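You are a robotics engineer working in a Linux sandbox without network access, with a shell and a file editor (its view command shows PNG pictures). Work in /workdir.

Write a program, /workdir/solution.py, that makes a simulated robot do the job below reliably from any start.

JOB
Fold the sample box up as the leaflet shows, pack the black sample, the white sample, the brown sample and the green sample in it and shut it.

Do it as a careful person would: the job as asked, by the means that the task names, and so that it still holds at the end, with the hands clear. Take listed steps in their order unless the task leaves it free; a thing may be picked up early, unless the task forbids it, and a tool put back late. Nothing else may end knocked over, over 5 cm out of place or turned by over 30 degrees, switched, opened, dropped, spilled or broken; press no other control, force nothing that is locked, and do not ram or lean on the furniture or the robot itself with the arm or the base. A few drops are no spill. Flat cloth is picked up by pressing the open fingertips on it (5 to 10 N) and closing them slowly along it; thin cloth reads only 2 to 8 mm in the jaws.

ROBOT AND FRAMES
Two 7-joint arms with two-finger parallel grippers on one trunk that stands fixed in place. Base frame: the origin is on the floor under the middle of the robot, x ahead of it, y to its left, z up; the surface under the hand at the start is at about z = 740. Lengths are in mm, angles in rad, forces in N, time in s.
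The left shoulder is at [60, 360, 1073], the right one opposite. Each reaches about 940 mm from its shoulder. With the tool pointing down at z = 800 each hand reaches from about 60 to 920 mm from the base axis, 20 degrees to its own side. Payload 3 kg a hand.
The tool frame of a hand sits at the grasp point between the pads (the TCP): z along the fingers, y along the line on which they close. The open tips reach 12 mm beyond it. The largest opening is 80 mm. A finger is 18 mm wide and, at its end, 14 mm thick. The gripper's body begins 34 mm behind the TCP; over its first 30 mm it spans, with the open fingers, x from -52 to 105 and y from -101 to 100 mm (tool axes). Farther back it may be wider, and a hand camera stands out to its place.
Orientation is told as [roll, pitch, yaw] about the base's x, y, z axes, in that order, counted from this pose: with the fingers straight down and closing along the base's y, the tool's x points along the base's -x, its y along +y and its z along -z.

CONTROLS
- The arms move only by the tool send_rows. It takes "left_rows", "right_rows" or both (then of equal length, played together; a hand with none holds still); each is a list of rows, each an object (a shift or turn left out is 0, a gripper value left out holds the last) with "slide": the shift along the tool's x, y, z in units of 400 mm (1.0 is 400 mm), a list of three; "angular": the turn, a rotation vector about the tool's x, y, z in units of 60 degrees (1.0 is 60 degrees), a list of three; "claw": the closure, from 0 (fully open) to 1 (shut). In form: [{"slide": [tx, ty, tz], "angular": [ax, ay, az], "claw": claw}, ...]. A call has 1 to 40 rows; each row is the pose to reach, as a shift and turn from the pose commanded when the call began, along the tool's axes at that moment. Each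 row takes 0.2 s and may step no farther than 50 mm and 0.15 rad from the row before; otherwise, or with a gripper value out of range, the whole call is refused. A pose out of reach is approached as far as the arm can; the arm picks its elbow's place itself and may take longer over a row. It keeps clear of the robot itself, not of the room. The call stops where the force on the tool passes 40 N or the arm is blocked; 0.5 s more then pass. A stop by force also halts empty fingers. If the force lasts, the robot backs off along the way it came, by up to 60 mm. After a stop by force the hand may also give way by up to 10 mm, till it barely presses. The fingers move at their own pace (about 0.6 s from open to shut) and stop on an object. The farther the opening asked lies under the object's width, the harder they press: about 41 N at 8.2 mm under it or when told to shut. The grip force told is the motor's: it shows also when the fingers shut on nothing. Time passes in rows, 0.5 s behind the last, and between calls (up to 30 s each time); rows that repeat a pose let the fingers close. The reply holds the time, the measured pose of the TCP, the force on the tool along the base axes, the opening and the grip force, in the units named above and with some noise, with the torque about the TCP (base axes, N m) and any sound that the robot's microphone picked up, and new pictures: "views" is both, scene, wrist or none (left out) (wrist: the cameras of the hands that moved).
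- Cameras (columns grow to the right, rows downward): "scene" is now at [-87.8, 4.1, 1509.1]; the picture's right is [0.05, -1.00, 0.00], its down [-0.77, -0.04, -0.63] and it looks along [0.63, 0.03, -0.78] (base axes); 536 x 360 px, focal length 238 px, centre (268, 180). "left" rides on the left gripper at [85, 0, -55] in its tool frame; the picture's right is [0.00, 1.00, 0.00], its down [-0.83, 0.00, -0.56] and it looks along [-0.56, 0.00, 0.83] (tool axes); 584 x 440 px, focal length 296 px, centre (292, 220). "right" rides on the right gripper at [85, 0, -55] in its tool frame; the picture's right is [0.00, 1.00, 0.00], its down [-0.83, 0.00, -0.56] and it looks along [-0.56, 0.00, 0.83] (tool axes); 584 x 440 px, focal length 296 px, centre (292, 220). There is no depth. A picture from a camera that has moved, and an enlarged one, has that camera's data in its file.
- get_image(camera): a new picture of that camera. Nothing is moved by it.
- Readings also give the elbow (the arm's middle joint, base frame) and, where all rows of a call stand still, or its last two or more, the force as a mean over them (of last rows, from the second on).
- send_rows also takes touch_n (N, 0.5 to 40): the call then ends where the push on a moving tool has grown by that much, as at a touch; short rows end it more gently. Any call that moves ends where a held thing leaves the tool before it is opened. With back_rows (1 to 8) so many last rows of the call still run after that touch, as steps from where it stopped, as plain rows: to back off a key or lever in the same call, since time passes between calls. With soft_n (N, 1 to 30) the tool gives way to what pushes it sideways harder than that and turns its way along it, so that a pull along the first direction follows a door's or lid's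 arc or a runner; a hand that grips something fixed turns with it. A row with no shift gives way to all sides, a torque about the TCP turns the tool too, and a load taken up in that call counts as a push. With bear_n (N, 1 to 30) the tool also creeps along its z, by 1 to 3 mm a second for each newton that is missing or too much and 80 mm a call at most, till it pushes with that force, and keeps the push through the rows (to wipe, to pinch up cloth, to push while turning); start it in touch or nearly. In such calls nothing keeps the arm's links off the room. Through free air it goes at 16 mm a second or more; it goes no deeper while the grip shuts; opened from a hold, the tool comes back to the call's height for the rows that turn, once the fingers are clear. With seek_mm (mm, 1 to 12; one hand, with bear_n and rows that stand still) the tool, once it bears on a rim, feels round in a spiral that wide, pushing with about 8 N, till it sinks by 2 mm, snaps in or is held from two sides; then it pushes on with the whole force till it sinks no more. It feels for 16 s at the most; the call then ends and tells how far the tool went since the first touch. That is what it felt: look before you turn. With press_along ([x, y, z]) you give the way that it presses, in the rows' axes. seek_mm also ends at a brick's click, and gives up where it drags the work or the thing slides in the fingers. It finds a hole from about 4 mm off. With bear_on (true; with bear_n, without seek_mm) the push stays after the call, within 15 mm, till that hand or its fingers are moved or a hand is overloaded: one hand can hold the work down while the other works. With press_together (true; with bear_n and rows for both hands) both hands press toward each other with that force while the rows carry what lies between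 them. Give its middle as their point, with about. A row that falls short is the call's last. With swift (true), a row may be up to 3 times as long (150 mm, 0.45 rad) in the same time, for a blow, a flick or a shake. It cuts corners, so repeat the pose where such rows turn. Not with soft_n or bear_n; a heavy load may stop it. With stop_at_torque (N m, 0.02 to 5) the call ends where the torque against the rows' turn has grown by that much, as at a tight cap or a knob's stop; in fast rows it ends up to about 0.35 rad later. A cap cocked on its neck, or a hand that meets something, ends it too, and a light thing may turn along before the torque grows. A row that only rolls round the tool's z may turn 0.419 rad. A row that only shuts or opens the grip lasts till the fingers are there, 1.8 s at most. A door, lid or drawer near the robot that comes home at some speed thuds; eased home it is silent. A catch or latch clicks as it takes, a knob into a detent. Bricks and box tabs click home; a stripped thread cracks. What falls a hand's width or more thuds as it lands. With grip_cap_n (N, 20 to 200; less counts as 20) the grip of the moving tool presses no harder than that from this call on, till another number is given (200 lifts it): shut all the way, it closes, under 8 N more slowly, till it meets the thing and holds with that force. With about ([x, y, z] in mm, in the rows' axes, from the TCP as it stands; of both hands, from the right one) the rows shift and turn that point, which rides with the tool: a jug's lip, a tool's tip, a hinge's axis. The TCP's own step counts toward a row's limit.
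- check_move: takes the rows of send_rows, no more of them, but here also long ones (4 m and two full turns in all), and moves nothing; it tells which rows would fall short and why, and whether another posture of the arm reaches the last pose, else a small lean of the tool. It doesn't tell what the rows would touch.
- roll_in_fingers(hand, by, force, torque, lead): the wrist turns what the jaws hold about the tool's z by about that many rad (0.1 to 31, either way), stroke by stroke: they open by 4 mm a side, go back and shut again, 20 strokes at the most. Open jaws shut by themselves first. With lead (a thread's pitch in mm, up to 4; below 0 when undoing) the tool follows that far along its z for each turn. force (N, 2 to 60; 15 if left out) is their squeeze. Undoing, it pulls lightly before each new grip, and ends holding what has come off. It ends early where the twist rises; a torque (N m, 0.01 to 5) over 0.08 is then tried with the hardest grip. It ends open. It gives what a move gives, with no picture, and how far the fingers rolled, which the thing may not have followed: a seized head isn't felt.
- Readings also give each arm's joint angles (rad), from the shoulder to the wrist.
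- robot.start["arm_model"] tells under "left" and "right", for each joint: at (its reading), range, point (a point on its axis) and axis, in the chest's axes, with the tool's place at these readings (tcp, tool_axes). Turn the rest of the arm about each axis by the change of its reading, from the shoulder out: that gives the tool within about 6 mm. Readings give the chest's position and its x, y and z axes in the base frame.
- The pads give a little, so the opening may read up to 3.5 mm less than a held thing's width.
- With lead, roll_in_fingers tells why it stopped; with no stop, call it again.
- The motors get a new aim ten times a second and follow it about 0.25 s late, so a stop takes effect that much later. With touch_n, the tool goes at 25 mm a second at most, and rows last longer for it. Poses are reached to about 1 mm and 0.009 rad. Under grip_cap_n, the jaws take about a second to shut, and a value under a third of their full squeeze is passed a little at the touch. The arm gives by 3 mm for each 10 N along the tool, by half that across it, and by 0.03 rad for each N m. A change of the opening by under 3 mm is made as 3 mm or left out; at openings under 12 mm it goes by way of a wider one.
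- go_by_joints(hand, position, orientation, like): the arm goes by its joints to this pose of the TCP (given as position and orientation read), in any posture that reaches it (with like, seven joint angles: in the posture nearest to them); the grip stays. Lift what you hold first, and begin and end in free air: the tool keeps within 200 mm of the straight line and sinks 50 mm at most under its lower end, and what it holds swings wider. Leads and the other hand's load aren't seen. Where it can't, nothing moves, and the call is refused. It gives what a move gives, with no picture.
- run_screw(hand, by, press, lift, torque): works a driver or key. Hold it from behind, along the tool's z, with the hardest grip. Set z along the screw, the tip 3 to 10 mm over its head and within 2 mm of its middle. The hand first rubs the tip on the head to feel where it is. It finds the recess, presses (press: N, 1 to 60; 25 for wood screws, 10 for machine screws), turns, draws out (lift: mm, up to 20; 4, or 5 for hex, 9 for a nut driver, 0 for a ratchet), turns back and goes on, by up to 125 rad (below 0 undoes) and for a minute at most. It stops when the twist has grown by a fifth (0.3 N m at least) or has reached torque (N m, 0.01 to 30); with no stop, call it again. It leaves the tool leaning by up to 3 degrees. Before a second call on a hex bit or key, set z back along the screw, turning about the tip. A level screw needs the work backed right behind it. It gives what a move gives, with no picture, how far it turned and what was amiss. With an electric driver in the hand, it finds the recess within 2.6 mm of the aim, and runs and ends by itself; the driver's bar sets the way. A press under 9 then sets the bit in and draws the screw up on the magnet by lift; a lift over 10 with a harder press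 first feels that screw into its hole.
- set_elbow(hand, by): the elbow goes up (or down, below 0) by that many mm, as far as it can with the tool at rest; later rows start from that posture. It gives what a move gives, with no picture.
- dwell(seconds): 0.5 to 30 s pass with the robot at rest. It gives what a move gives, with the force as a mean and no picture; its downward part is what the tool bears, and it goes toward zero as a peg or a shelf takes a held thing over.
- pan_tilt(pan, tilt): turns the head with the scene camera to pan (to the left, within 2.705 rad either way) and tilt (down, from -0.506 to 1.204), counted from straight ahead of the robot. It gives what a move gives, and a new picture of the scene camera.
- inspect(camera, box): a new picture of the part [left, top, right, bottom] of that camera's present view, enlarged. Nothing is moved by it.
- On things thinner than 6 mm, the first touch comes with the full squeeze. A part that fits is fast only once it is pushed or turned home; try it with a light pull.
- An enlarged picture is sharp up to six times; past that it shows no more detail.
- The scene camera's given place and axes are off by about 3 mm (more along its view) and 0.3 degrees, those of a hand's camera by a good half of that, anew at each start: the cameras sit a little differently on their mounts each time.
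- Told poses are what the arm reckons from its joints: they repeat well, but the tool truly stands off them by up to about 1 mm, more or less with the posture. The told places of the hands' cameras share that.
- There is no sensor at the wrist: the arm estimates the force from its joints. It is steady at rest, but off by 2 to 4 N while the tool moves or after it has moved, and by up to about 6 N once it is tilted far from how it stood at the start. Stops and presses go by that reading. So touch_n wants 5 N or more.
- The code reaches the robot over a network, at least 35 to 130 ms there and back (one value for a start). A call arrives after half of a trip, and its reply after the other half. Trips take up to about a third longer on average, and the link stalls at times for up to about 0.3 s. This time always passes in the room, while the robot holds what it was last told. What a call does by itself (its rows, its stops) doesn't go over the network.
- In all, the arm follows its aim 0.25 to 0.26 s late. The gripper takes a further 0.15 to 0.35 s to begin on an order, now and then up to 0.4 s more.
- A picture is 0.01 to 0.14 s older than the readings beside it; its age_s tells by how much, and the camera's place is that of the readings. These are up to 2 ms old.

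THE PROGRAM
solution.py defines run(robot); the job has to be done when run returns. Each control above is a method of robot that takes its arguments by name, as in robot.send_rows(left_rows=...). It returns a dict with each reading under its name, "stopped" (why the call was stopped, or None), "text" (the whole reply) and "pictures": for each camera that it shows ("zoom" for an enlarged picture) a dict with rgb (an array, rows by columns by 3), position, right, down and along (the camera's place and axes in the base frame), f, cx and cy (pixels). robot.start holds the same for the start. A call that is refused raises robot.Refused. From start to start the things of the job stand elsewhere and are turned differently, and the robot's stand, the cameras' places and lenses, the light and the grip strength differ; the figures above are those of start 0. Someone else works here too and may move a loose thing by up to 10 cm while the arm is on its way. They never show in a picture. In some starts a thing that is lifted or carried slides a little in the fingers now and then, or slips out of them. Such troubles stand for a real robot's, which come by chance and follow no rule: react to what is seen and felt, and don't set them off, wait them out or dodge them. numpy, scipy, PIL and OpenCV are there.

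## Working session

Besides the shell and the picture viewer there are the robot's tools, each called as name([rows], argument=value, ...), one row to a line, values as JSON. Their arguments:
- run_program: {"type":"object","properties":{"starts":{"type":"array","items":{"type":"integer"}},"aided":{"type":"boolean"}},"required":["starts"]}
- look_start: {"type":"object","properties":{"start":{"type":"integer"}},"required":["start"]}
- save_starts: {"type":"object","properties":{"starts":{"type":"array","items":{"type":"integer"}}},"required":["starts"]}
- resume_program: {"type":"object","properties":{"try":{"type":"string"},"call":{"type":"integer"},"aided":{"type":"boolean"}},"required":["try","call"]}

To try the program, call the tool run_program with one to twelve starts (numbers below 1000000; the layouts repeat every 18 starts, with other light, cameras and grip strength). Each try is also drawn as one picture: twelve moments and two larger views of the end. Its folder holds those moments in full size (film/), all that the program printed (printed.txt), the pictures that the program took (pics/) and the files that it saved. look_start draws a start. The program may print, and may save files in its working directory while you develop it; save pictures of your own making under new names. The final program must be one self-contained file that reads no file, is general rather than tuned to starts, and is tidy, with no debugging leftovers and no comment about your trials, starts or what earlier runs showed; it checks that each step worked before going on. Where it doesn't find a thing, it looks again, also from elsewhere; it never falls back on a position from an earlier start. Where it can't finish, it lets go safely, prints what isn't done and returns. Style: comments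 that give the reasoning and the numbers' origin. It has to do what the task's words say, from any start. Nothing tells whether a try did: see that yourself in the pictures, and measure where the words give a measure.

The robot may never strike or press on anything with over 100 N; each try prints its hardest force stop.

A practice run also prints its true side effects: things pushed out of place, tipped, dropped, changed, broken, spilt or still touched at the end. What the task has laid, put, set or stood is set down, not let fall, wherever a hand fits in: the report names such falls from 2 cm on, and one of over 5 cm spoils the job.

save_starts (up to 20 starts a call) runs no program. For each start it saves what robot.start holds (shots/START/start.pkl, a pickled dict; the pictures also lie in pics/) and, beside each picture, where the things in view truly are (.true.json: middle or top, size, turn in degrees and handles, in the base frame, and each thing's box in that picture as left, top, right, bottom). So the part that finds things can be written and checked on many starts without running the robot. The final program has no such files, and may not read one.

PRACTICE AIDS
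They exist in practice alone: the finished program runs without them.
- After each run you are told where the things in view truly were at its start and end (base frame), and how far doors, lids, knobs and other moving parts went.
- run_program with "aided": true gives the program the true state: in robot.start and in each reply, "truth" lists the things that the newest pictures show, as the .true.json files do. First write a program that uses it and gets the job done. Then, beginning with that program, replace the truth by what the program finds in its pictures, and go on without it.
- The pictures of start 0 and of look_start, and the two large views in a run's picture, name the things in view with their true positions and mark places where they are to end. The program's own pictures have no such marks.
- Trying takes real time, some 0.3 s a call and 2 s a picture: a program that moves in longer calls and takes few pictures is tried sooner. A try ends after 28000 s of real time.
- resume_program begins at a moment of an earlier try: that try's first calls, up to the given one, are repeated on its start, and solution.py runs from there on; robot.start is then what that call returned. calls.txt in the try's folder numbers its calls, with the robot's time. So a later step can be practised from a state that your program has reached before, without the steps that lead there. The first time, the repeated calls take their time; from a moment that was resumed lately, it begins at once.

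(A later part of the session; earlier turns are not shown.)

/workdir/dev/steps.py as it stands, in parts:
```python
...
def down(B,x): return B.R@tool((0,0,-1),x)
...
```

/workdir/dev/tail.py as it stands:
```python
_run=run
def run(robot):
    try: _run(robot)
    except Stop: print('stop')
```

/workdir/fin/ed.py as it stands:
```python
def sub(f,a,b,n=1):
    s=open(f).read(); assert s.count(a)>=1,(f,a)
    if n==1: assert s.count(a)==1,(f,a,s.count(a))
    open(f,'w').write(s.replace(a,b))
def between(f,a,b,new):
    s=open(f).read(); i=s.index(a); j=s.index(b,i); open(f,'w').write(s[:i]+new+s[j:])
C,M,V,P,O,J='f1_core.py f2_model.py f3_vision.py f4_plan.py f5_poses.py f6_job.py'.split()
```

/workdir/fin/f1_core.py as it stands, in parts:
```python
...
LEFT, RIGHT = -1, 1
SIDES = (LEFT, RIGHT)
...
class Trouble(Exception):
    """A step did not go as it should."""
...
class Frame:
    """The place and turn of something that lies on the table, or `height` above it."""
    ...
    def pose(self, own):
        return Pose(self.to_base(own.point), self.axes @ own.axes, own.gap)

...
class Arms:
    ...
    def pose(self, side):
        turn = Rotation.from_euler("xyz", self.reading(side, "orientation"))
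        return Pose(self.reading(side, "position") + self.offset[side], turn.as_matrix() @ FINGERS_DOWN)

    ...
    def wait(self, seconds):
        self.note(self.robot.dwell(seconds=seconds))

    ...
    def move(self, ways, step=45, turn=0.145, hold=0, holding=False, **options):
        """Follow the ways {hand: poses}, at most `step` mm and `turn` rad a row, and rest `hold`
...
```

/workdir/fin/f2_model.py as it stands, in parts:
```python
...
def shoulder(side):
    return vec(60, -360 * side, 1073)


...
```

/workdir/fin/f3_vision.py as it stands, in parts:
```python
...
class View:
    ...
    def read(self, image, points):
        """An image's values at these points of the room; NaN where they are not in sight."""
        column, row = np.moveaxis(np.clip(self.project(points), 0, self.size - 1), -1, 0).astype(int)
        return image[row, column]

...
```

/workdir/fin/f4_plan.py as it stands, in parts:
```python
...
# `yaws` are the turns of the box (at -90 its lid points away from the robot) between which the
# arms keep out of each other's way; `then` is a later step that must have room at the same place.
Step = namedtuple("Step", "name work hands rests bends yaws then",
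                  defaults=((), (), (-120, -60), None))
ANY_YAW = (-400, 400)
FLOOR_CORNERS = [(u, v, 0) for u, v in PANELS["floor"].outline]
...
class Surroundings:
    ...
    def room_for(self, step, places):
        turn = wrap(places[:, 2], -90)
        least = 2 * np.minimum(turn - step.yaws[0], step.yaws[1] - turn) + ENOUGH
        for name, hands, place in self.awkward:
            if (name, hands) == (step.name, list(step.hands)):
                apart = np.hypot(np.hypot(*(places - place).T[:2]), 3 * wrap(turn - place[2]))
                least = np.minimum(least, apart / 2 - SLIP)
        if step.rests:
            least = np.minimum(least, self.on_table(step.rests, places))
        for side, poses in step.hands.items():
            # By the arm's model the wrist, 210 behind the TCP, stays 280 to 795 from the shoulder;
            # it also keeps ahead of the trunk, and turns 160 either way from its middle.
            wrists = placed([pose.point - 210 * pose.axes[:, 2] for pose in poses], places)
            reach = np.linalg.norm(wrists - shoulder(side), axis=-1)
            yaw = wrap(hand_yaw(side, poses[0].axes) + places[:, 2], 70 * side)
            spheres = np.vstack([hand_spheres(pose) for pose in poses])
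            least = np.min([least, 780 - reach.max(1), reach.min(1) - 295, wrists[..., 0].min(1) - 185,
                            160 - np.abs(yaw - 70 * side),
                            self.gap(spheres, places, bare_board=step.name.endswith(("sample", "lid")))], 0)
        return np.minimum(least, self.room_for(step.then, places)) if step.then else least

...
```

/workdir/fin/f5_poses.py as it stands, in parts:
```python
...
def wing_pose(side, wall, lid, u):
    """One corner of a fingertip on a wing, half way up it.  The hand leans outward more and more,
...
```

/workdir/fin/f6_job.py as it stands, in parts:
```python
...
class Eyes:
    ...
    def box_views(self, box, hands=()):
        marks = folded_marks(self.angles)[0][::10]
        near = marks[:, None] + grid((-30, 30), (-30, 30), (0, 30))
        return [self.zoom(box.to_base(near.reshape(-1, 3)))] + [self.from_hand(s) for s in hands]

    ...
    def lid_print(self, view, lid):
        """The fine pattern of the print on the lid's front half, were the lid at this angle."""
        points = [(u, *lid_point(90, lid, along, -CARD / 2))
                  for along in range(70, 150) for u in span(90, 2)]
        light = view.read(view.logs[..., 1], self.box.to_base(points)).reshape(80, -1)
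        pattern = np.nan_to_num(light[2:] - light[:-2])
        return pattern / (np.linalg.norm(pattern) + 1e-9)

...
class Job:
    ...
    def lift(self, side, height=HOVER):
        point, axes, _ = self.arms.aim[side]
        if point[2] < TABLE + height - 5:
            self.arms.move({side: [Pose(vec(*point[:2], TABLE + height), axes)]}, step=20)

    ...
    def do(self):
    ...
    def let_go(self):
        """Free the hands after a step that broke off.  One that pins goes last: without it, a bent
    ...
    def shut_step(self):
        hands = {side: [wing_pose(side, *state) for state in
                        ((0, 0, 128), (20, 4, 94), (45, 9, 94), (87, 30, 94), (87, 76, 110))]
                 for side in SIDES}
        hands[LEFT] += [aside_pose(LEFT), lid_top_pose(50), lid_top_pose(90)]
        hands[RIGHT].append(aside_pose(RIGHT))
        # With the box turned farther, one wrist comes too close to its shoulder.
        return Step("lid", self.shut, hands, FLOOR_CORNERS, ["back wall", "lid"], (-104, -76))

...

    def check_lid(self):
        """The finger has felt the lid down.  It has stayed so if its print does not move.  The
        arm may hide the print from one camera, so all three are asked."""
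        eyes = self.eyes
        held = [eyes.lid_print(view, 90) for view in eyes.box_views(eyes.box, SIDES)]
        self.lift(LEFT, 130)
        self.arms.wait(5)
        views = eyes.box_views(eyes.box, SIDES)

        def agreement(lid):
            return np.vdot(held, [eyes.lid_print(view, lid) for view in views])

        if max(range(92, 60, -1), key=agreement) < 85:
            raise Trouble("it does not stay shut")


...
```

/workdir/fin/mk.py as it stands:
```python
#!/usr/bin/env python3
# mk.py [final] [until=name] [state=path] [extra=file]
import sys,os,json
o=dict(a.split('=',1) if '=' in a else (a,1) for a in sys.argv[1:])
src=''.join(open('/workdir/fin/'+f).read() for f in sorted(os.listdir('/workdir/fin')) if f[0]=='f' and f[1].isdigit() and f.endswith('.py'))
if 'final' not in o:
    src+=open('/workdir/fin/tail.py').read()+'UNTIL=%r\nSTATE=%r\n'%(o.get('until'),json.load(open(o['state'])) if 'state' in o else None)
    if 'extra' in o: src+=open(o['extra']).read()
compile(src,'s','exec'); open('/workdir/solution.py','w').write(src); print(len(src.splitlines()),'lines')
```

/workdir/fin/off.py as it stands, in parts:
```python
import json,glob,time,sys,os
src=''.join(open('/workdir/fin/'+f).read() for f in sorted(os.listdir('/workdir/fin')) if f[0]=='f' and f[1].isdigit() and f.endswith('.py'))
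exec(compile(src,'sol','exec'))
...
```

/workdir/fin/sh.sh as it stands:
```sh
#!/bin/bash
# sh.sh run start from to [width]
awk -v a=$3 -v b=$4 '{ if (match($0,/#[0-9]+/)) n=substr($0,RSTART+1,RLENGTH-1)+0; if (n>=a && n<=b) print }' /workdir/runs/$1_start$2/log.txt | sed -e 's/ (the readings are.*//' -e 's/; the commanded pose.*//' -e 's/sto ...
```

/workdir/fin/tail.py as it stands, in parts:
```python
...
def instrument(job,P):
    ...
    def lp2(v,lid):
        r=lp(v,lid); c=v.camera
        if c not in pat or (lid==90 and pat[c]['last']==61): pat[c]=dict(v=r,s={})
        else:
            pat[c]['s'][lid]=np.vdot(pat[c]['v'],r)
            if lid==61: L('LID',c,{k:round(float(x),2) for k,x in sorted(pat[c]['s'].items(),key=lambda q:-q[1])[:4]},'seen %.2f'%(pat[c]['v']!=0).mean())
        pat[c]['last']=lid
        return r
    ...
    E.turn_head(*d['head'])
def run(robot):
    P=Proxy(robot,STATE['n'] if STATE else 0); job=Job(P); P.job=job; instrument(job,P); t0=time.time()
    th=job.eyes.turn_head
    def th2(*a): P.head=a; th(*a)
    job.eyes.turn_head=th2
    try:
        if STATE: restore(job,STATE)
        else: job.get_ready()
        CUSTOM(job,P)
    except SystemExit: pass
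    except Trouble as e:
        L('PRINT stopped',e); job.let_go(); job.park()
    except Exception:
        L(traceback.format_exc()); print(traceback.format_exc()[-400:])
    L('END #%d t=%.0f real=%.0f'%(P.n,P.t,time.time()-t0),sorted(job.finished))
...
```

```bash
cd /workdir/fin; python3 - <<'E'
import sys; sys.path.insert(0,'/workdir/fin')
from ed import *
between(J,'''    def check_lid(self):''','''

def run(robot):''','''    def check_lid(self):
        """The finger has felt the lid down.  It has stayed so if its print does not move.  The
        arm may hide the print from the head, so the hand's camera is asked too."""
        eyes = self.eyes
        held = [eyes.lid_print(view, 92) for view in eyes.box_views(eyes.box, [LEFT])]
        self.lift(LEFT, 130)
        self.arms.wait(5)
        views = eyes.box_views(eyes.box, [LEFT])

        def agreement(lid):
            return np.vdot(held, [eyes.lid_print(view, lid) for view in views])

        if max(range(94, 60, -1), key=agreement) < 86:
            raise Trouble("it does not stay shut")
''')
sub('tail.py',"(lid==90 and pat[c]['last']==61)","(lid==92 and pat[c]['last']==61)")
E
ls ../runs/069_start49/state_*; ./sh.sh 069 49 345 372 170
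```

```text
../runs/069_start49/state_130.json
../runs/069_start49/state_160.json
../runs/069_start49/state_212.json
../runs/069_start49/state_24.json
../runs/069_start49/state_260.json
../runs/069_start49/state_294.json
../runs/069_start49/state_329.json
../runs/069_start49/state_348.json
../runs/069_start49/state_367.json
../runs/069_start49/state_381.json
../runs/069_start49/state_401.json
../runs/069_start49/state_407.json
../runs/069_start49/state_58.json
../runs/069_start49/state_92.json
  #345 634 go_by  {hand: right} L(-542.3,96.6,189.7) F(-0,0,-1) w0.0 R(559.3,-105.4,190.0) F(2,1,0) w0.0  
 LOOK #346 p89 share (0.84) (402.5,9.6,-79.7) err (0.5,-1.4,0.3) fw 89/89, wt 80/81, iw 99/98, flap 100/101, ls 89/90, lfe 90/90, lbe 89/87, lw 56/56, rs 88/89, rfe 90/90
 AROUND p91 leaflet (761,462,-100) (757,466,-100) board (480,-200,76) edge (285,100,0) samples wh(517,-201,74) br(440,-188,77) gr(364,-173,84) (1,1,1)
STEP #350 t=634 white sample [right] room 19
  #351 638 9  R(224.5,79.4,151.8) F(1,0,1) w61.6  
  #353 639 3  R(223.8,80.5,64.0) F(-1,-1,0) w61.6  
  #354 641 8 {touch_n: 10} R(224.1,80.2,28.5) F(0,-1,2) w61.6  
  #355 643 3 {grip_cap_n: 200} R(224.1,80.2,28.5) F(0,-1,2) w44.8  
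  #356 644 3  R(224.2,80.2,72.4) F(2,-0,-2) w44.8  
  #357 646 8  R(62.7,-3.5,73.0) F(1,1,-0) w24.7 STOP row 7 (right hand): the held thing left the tool
PRINT #357 Trouble with the white sample: row 7 (right hand): the held thing left the tool
  #358 648 3  R(62.3,-3.4,73.1) F(0,1,-0) w30.0  
  #359 649 1  R(63.0,-3.4,89.7) F(2,0,-0) w30.0  
  #360 653 14  R(559.0,-102.6,190.2) F(1,-1,-0) w0.0  
  #361 654 go_by  {hand: right} L(-542.1,96.1,189.6) F(-1,1,-1) w0.0 R(560.3,-104.0,190.0) F(2,-0,-1) w0.0  
 LOOK #364 p95 share (0.30,0.83) (393.3,32.4,-77.0) err (0.3,-0.6,0.0) fw 89/89, wt 80/81, iw 99/98, flap 100/101, ls 89/90, lfe 90/90, lbe 89/87, lw 56/56, rs 88/89, rfe
 AROUND p98 leaflet (761,462,-100) (757,466,-100) board (476,-196,78) edge (285,100,0) samples br(439,-189,80) gr(365,-174,85) (1,1)
DRAG #369 left (-102,10,32) (393,32,-77) -> (403,2,-95)
  #370 662 14  L(-101.4,10.8,90.6) F(-1,0,-0) w30.0  
 LOOK #372 p100 share (0.89) (393.5,32.3,-77.0) err (0.5,-0.7,-0.0) fw 89/89, wt 80/81, iw 99/98, flap 100/101, ls 89/90, lfe 90/90, lbe 89/87, lw 56/56, rs 88/89, rfe 90
```

```bash
cd /workdir/fin; cat > xs/letgo.py <<'E'
def CUSTOM(job,P):
    job.let_go(); job.do()
E
./mk.py state=/workdir/runs/069_start49/state_348.json extra=xs/letgo.py; sed -n 355,358p ../runs/069_start49/calls.txt | cut -c1-100
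```

```text
2098 lines
355 642.9 s send_rows
356 644.1 s send_rows
357 646.1 s send_rows
358 647.7 s send_rows
```

resume_program(try="069_start49", call=357, aided=true)

```text
start 49: the program ran to its end; ended at 842 s after 119 calls; force stops 0; side effects: none; picture: runs/084_start49/film.png
truly, at the start (base frame, mm): sample box middle [498.0, 56.0, 741.0], turned -88.0 degrees; sample middle [594.0, -215.0, 762.0], turned 83.0 degrees; sample box inside top [500.0, 56.0, 743.0], turned -88.0 degrees; sample middle [517.0, -201.0, 762.0], turned 76.0 degrees; sample middle [441.0, -187.0, 762.0], turned 78.0 degrees; sample middle [364.0, -173.0, 762.0], turned 85.0 degrees; sample box left side middle [493.0, 179.0, 741.0], turned to 0.0 degrees (shut 90.0, open 0.0); sample box left back ear middle [595.0, 183.0, 741.0], turned to 0.0 degrees (shut 90.0, open 0.0); sample box left front ear middle [387.0, 174.0, 741.0], turned to -0.0 degrees (shut 90.0, open 0.0); sample board middle [479.0, -194.0, 746.0], turned 80.0 degrees; sample box back wall middle [601.0, 61.0, 741.0], turned to -0.0 degrees (shut 90.0, open 0.0); sample box front wall middle [395.0, 52.0, 741.0], turned to -0.0 degrees (shut 90.0, open 0.0); sample box wall top middle [370.0, 50.0, 741.0], turned to -0.0 degrees (shut 90.0, open 0.0); sample box left lid wing middle [697.0, 178.0, 741.0], turned to 0.0 degrees (shut 90.0, open 0.0); sample box inner wall middle [346.0, 49.0, 741.0], turned to 0.0 degrees (shut 90.0, open 0.0); sample box lid middle [699.0, 65.0, 741.0], turned to 0.0 degrees (shut 90.0, open 0.0)
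truly, at the end (base frame, mm): sample box middle [391.0, 32.0, 741.0], turned -77.0 degrees; sample box inside top [393.0, 33.0, 743.0], turned -77.0 degrees; box leaflet middle [757.0, 466.0, 873.0], turned -100.0 degrees; sample board middle [479.0, -194.0, 746.0], turned 80.0 degrees
truly, parts that move: sample box left side turns from 90 (shut) to 0 (open) degrees: 0 at the start, 0 to 143.3 on the way, 90 at the end; sample box left back ear turns from 90 (shut) to 0 (open) degrees: 0 at the start, -20.4 to 147.8 on the way, 90 at the end; sample box left front ear turns from 90 (shut) to 0 (open) degrees: -0 at the start, -20.5 to 148.6 on the way, 89.6 at the end; sample box back wall turns from 90 (shut) to 0 (open) degrees: -0 at the start, -1 to 90.6 on the way, 90.6 at the end; sample box front wall turns from 90 (shut) to 0 (open) degrees: -0 at the start, -0 to 91.2 on the way, 89.4 at the end; sample box wall top turns from 90 (shut) to 0 (open) degrees: -0 at the start, -0 to 98.2 on the way, 80.6 at the end; sample box left lid wing turns from 90 (shut) to 0 (open) degrees: 0 at the start, 0 to 99.6 on the way, 87.5 at the end; sample box inner wall turns from 90 (shut) to 0 (open) degrees: 0 at the start, 0 to 110.5 on the way, 98.3 at the end
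Trouble with the lid: stopped in row 3 (left hand): the arm was blocked (arm near the robot's body); the commanded pose is now the measured one
```

```bash
cd /workdir/fin; ./sh.sh 084 49 0 2000 150 | grep -v "^  #" | cut -c1-170
```

```text
 LOOK #356 p4 share (0.26,0.85) (393.3,32.3,-77.0) err (0.3,-0.7,0.0) fw 89/89, wt 80/81, iw 99, flap 100, ls 89/90, lfe 90/90, lbe 89/87, lw 56/56, r
 SAMPLE #358 p6 white scene reach 21 h12 0.00 (527,-223,82) err(21.3,90.7,3.0) z12
 SAMPLE #359 p7 white scene reach 251 h3 0.91 (452,-98,-78) err(-1.0,1.3,0.0) z0
 AROUND p7 leaflet (761,462,-100) (757,466,-100) board (480,-200,76) edge (285,100,0) samples wh(452,-98,-78) br(439,-189,-101) gr(364,-173,85) (2,1,1
STEP #361 t=655 white sample [right] room 3
 SAMPLE #363 p8 white right reach 140 h12 0.75 (454,-101,-78) err(-4.1,-0.4,0.0) z0 h3 0.92 (453,-97,-78) err(-0.2,0.5,0.0) z0
 LOOK #370 p10 share (0.85) (393.3,32.6,-77.1) err (0.3,-0.4,-0.1) fw 89/89, wt 80/81, iw 99/98, flap 100, ls 89/90, lfe 90/90, lbe 89/87, lw 56/56, r
 LOOK #376 p11 share (0.83) (393.3,32.4,-77.0) err (0.3,-0.6,0.0) fw 89/89, wt 80/81, iw 99/98, flap 100, ls 89/90, lfe 90/90, lbe 89/87, lw 56/56, rs
 AROUND p13 leaflet (761,462,-100) (757,466,-100) board (480,-200,76) edge (285,100,0) samples br(439,-189,79) gr(364,-173,-95) (1,0)
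STEP #380 t=680 brown sample [right] room 3
 SAMPLE #382 p14 brown right reach 140 h12 0.74 (440,-192,80) err(2.7,0.9,1.0) z12 h3 0.64 (440,-191,78) err(1.5,0.5,-1.0) z12
 LOOK #389 p16 share (0.77) (393.7,32.4,-76.9) err (0.7,-0.6,0.1) fw 89/89, wt 80/81, iw 99/98, flap 100, ls 89/90, lfe 90/90, lbe 89/87, lw 56/56, rs
 LOOK #396 p17 share (0.83) (393.3,32.5,-77.0) err (0.3,-0.5,0.0) fw 89/89, wt 80/81, iw 99/98, flap 100, ls 89/90, lfe 90/90, lbe 89/87, lw 56/56, rs
 AROUND p19 leaflet (761,462,-99) (757,466,-100) board (480,-200,76) edge (285,100,0) samples gr(364,-172,-95) (1)
STEP #400 t=709 green sample [right] room 3
 SAMPLE #402 p20 green right reach 140 h12 0.86 (364,-174,-95) err(-0.8,0.2,0.0) z12 h3 0.76 (364,-175,-97) err(-1.7,-0.7,-2.0) z12
 LOOK #409 p22 share (0.85) (393.6,32.5,-77.0) err (0.6,-0.5,-0.0) fw 89/89, wt 80/81, iw 99/98, flap 100, ls 89/90, lfe 90/90, lbe 89/87, lw 56/56, r
 LOOK #415 p23 share (0.84) (393.3,32.4,-77.0) err (0.3,-0.6,-0.0) fw 89/89, wt 80/81, iw 99/98, flap 100, ls 89/90, lfe 90/90, lbe 89/87, lw 56/56, r
 AROUND p24 leaflet (761,462,-100) (757,466,-100) board (480,-200,76) edge (285,100,0) samples  ()
STEP #417 t=735 lid [left, right] room 3
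 LOOK #421 p27 share (0.83) (393.8,32.5,-76.9) err (0.8,-0.5,0.1) fw 89/89, wt 80/81, iw 99/98, flap 100/101, ls 89/90, lfe 90/90, lbe 89/87, lw 56/56
PRINT #429 Trouble with the lid: row 3 (left hand): the arm was blocked (arm near the robots body)
 LOOK #439 p28 share (0.75) (392.0,30.7,-77.4) err (1.0,-1.3,-0.4) fw 89/89, wt 80/81, iw 99/98, bw 91/0, lid 40/-0, flap 100/101, ls 89/90, lfe 90/90
 AROUND p29 leaflet (761,462,-100) (757,466,-100) board (480,-200,76) edge (285,100,0) samples  ()
STEP #441 t=782 lid [left, right] room 3
 LOOK #449 p36 share (0.68,0.68) (392.2,31.7,-77.2) err (1.2,-0.3,-0.2) fw 89/89, wt 80/81, iw 99/98, bw 91/0, lid 40/71, flap 100/101, ls 89/90, lfe 
LID scene {92: 0.13, 91: 0.04, 87: 0.04, 79: 0.03} seen 0.55
LID left {92: 0.48, 91: 0.43, 93: 0.35, 74: 0.25} seen 0.24
END #467 t=842 real=232 [black sample, brown sample, flap, front wall, green sample, left ears, left side, left wing, lid, right ears, right side, rig
```

```bash
cd /workdir/fin; ./sh.sh 084 49 426 470 170 | grep -v LOOK | head -40; awk '$1>=425 && $1<=431' ../runs/084_start49/joints.txt; sed -n '/^def shoulder/,/^def hands_apart/p' f2_model.py; sed -n '/^def hands_apart/,$p' f2_model.py | head -60
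```

```text
  #426 757 10  L(-110.4,-23.3,121.8) F(-5,-1,4) w0.0 R(110.3,-23.8,121.9) F(6,-2,2) w0.0  
  #427 760 12 {touch_n: 10} L(-110.9,-45.8,63.3) F(-5,0,1) w0.0 R(110.6,-46.4,63.6) F(4,-3,1) w0.0  
  #428 762 4  L(-125.6,-44.6,67.4) F(-2,0,-0) w0.0 R(125.3,-45.4,67.9) F(1,-2,2) w0.0  
  #429 763 11  L(-125.7,-43.1,73.6) F(-1,0,0) w0.0 R(132.1,-42.6,73.4) F(1,-2,-1) w0.0 STOP row 3 (left hand): the arm was blocked (arm near the robots body)
PRINT #429 Trouble with the lid: row 3 (left hand): the arm was blocked (arm near the robots body)
  #430 764 3  L(-125.8,-43.0,73.4) F(-1,-1,0) w0.0 STOP row 1 (left hand): the arm was blocked (arm near the robots body)
  #431 765 3  R(132.3,-42.5,129.8) F(1,-2,-0) w0.0  
  #432 768 1  L(-126.8,-42.2,89.9) F(-2,1,-0) w0.0  
  #433 770 19  L(-92.7,-17.2,128.3) F(-2,-0,-1) w0.0 R(132.7,-42.7,129.9) F(1,-2,-1) w0.0  left hand out of reach, (row 3: joint 6 at its end (1 is at the shoulder); shor
  #434 770 13  L(-91.8,-16.6,131.5) F(-0,1,-0) w0.0  left hand out of reach, (row 1: joint 6, 7 at its end (1 is at the shoulder); short by 31.0 mm and 0.087 rad)
  #435 774 15  R(578.5,-129.4,189.4) F(2,0,0) w0.0  
  #436 775 13  L(-91.0,-17.0,132.4) F(-2,1,-1) w0.0  left hand out of reach, (row 1: joint 6, 7 at its end (1 is at the shoulder); short by 30.0 mm and 0.087 rad)
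  #437 776 8  L(-92.0,-17.6,135.9) F(-1,1,-1) w0.0  left hand out of reach, (row 1: joint 6, 7 at its end (1 is at the shoulder); short by 15.0 mm and 0.0 rad)
  #438 782 go_by  {hand: left} L(-511.8,126.4,189.6) F(-1,-0,-1) w0.0 R(578.1,-128.8,189.4) F(1,0,0) w0.0  
 AROUND p29 leaflet (761,462,-100) (757,466,-100) board (480,-200,76) edge (285,100,0) samples  ()
STEP #441 t=782 lid [left, right] room 3
  #442 787 20  L(-142.0,-20.2,128.8) F(-1,-0,0) w0.0 R(142.7,-20.4,128.7) F(1,-1,1) w0.0  
  #450 789 1  L(-142.5,-19.8,129.0) F(-1,-0,-0) w0.0 R(142.3,-19.8,128.5) F(0,-1,1) w0.0  
  #451 790 1 {touch_n: 12} L(-142.5,-19.8,129.1) F(-1,-1,-0) w0.0 R(142.5,-20.2,128.6) F(-0,-1,1) w0.0  
  #452 792 9  L(-110.0,-20.5,128.5) F(-2,1,-0) w0.0 R(109.7,-20.4,128.4) F(1,-1,-0) w0.0  
  #453 798 25  L(-110.4,-23.5,121.2) F(-2,-0,1) w0.0 R(109.4,-24.3,121.5) F(1,-2,0) w0.0  
  #454 802 12 {touch_n: 10} L(-110.2,-45.7,63.5) F(-3,1,1) w0.0 R(109.8,-46.0,63.0) F(1,-1,2) w0.0  
  #455 803 4  L(-125.5,-46.4,67.6) F(-2,1,0) w0.0 R(125.7,-45.2,67.5) F(-1,-2,1) w0.0  
  #456 806 11  L(-140.3,-9.8,150.2) F(-0,1,-0) w0.0 R(220.0,-10.0,149.9) F(1,-0,-1) w0.0  
  #457 807 2  L(-55.6,-6.7,144.1) F(-2,1,-1) w0.0  
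  #458 810 11  L(-55.3,-32.1,98.7) F(-2,0,-1) w0.0  
  #459 812 11 {touch_n: 10} L(-55.1,-39.4,53.4) F(-2,0,3) w0.0  
  #460 823 dwell  {seconds: 10} L(-55.0,-39.4,53.2) F(-2,1,2) w0.0 R(219.8,-9.8,149.6) F(1,-1,0) w0.0  
  #463 825 4  L(-54.7,-40.4,130.2) F(-1,0,-1) w0.0  
  #464 831 dwell  {seconds: 5} L(-54.8,-39.4,130.1) F(-2,1,-0) w0.0 R(219.6,-9.7,149.6) F(1,-0,1) w0.0  
LID scene {92: 0.13, 91: 0.04, 87: 0.04, 79: 0.03} seen 0.55
LID left {92: 0.48, 91: 0.43, 93: 0.35, 74: 0.25} seen 0.24
  #467 842 16  L(-514.6,124.1,190.6) F(-1,1,-0) w0.0 R(578.0,-122.6,189.2) F(1,0,1) w0.0  
END #467 t=842 real=232 [black sample, brown sample, flap, front wall, green sample, left ears, left side, left wing, lid, right ears, right side, right wing, white sampl
425 (-1.407,0.616,1.609,2.836,-0.705,0.298,-0.698) (-0.934,0.726,1.386,2.487,-0.531,0.581,-1.148)
426 (-1.203,0.464,1.428,2.930,-0.724,0.056,-0.644) (-0.911,0.689,1.304,2.618,-0.592,0.429,-1.115)
427 (-0.496,0.417,0.820,2.951,-0.463,-0.257,-0.834) (-0.693,0.695,1.025,2.646,-0.691,0.239,-1.086)
428 (-0.606,0.401,0.866,2.978,-0.527,-0.237,-0.829) (-0.768,0.695,1.061,2.662,-0.688,0.267,-1.122)
429 (-0.665,0.368,0.934,2.979,-0.546,-0.199,-0.777) (-0.792,0.661,1.089,2.665,-0.677,0.290,-1.114)
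430 (-0.665,0.370,0.932,2.978,-0.548,-0.199,-0.777) (-0.792,0.663,1.089,2.665,-0.677,0.291,-1.114)
431 (-0.665,0.370,0.932,2.978,-0.548,-0.199,-0.777) (-1.066,0.651,1.412,2.698,-0.588,0.443,-1.131)
def shoulder(side):
    return vec(60, -360 * side, 1073)


def limb_spheres(arms):
    """Spheres that cover both arms, the hands and what they hold as they stand now, generously."""
    spheres = []
    for side in SIDES:
        pose = arms.pose(side)._replace(gap=arms.opening(side))
        joints = (shoulder(side), arms.reading(side, "elbow"), pose.point - 250 * pose.axes[:, 2])
        spheres += [(*(a + t * (b - a)), 105) for a, b in zip(joints, joints[1:])
                    for t in np.linspace(0, 1, 7)]
        spheres += list(hand_spheres(pose) + (0, 0, 0, 3))
        if arms.holds_sample(side):
            spheres += [(*(pose.point + pose.axes @ (x, y, 4)), 20) for x in (-28, 0, 28) for y in (-12, 12)]
    return np.array(spheres)
def hands_apart(one, other):
    one, other = hand_spheres(one)[:, None], hand_spheres(other)
    return (np.linalg.norm((one - other)[..., :3], axis=-1) - (one + other)[..., 3]).min()


def shoulder(side):
    return vec(60, -360 * side, 1073)


def limb_spheres(arms):
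    """Spheres that cover both arms, the hands and what they hold as they stand now, generously."""
    spheres = []
    for side in SIDES:
        pose = arms.pose(side)._replace(gap=arms.opening(side))
        joints = (shoulder(side), arms.reading(side, "elbow"), pose.point - 250 * pose.axes[:, 2])
        spheres += [(*(a + t * (b - a)), 105) for a, b in zip(joints, joints[1:])
                    for t in np.linspace(0, 1, 7)]
        spheres += list(hand_spheres(pose) + (0, 0, 0, 3))
        if arms.holds_sample(side):
            spheres += [(*(pose.point + pose.axes @ (x, y, 4)), 20) for x in (-28, 0, 28) for y in (-12, 12)]
    return np.array(spheres)
```

```bash
cd /workdir/fin; ./mk.py >/dev/null; cat > t15.py <<'E'
import numpy as np
g={}; exec(''.join(open(f).read() for f in 'f1_core.py f2_model.py f3_vision.py f4_plan.py f5_poses.py'.split()),g); globals().update(g)
for nm,b in {'45 bad':(434,57,-73),'53 bad':(434,3,-67),'084 bad':(393,32,-77),'48':(394,-67,-64),'49':(410,29,-82),'52':(391,24,-95),'51':(451,22,-80),'37':(466,-24,-103),'36':(446,47,-91),'46':(452,162,-93),'p1':(415,-19,-84),'p3':(404,75,-90),'p4':(408,-53,-85),'p8':(425,138,-84),'p12':(371,-42,-84),'p13':(408,36,-82),'p16':(386,20,-92)}.items():
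    B=Frame(*b); o=[]
    for s in SIDES:
        p=B.pose(wing_pose(s,87,76,110)); w=p.point-210*p.axes[:,2]; o+=[np.linalg.norm(w-shoulder(s)),w[0]]
    print(nm,b,np.round(o))
E
python3 t15.py
```

```text
45 bad (434, 57, -73) [315. 346. 465. 470.]
53 bad (434, 3, -67) [325. 326. 466. 492.]
084 bad (393, 32, -77) [298. 319. 404. 414.]
48 (394, -67, -64) [337. 276. 420. 463.]
49 (410, 29, -82) [327. 354. 401. 413.]
52 (391, 24, -95) [353. 382. 343. 345.]
51 (451, 22, -80) [361. 387. 441. 461.]
37 (466, -24, -103) [466. 487. 366. 392.]
36 (446, 47, -91) [384. 423. 412. 415.]
46 (452, 162, -93) [384. 436. 477. 414.]
p1 (415, -19, -84) [358. 366. 380. 410.]
p3 (404, 75, -90) [334. 377. 394. 377.]
p4 (408, -53, -85) [372. 362. 360. 399.]
p8 (425, 138, -84) [325. 376. 465. 420.]
p12 (371, -42, -84) [334. 322. 332. 366.]
p13 (408, 36, -82) [323. 352. 402. 411.]
p16 (386, 20, -92) [340. 366. 345. 351.]
```

```bash
cd /workdir/fin; python3 - <<'E'
import sys; sys.path.insert(0,'/workdir/fin')
from ed import *
sub(P,'''# arms keep out of each other's way; `then` is a later step that must have room at the same place.
Step = namedtuple("Step", "name work hands rests bends yaws then",
                  defaults=((), (), (-120, -60), None))''','''# arms keep out of each other's way; `nearest` is how close a wrist may come to its shoulder;
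# `then` is a later step that must have room at the same place.
Step = namedtuple("Step", "name work hands rests bends yaws nearest then",
                  defaults=((), (), (-120, -60), 295, None))''')
sub(P,"reach.min(1) - 295,","reach.min(1) - step.nearest,")
sub(J,'''        # With the box turned farther, one wrist comes too close to its shoulder.
        return Step("lid", self.shut, hands, FLOOR_CORNERS, ["back wall", "lid"], (-104, -76))''','''        # The hands lean toward the shoulders, which folds the arms tighter than in other steps.
        return Step("lid", self.shut, hands, FLOOR_CORNERS, ["back wall", "lid"], (-108, -72), 330)''')
E
./mk.py >/dev/null; seq 0 17 | xargs -P 2 -n 9 python3 t6.py 2>&1 | sort -n | sed -e 's/ n[0-9]* r/ r/g' -e 's/ \+/ /g' -e 's/.*flap: l@-104,10/flap/' -e 's/l@-104,10//g'| cut -c1-200
```

```text
flap ->[ 397 155 -106] r9; f=r336; black sample:  ->[447 25 -88] r14 6s
flap ->[415 -19 -84] r5; f=l336 2s
2 [479.0, 182.0, -101.0] l=l-15; r=r-15; left ears:  ->[449 52 -83] r26; f=r-216; f=l336 2s
flap ->[454 15 -78] r22; f=l336 3s
4 [528.0, 37.0, -85.0] l=l-15; r=r-15; left ears:  ->[ 448 47 -109] r7; f=l-216; f=r336; right wing:  ->[408 7 -79] r7; black sample:  ->[418 -43 -79] r30 5s
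flap ->[389 156 -82] r12; f=l336; black sample:  ->[ 499 156 -100] r16 5s
flap ->[438 156 -97] r14; f=l336; black sample:  ->[508 56 -85] r14 3s
flap ->[ 442 271 -110] r7; f=l336; black sample:  ->[512 171 -98] r5 4s
flap ->[ 385 248 -102] r27; f=l336; black sample:  ->[ 495 168 -102] r16 5s
flap ->[354 178 -98] r25; f=l336; black sample:  ->[534 78 -98] r16 5s
flap ->[ 447 241 -111] r16; f=l336; black sample:  ->[457 161 -93] r37 3s
flap ->[ 444 204 -103] r35; f=l336; black sample:  ->[454 194 -91] r67 5s
12 [401.0, -12.0, -84.0] l=l-15; r=r-45; front wall:  ->[ 471 58 -114] r15; f=l-216; f=r336; left wing:  ->[401 -52 -84] r35 3s
flap ->[438 16 -82] r26; f=l336; black sample:  ->[438 -4 -94] r18 4s
14 [504.0, 33.0, -96.0] l=l-15; r=r-15; front wall:  ->[ 494 53 -114] r19; f=l-216; f=r336; right wing:  ->[494 53 -96] r19 4s
15 [459.0, 91.0, -112.0] l=l-15; r=r-15; front wall:  ->[439 21 -70] r13; f=r-216; f=l336; black sample:  ->[439 21 -82] r43 5s
flap ->[406 -20 -86] r45; f=l336 2s
17 [443.0, 110.0, -98.0] l=l-15; r=r-15; left ears:  ->[463 60 -80] r26; f=r-216; f=l336; right wing:  ->[423 60 -74] r29; black sample:  ->[523 50 -98] r10 5s
```

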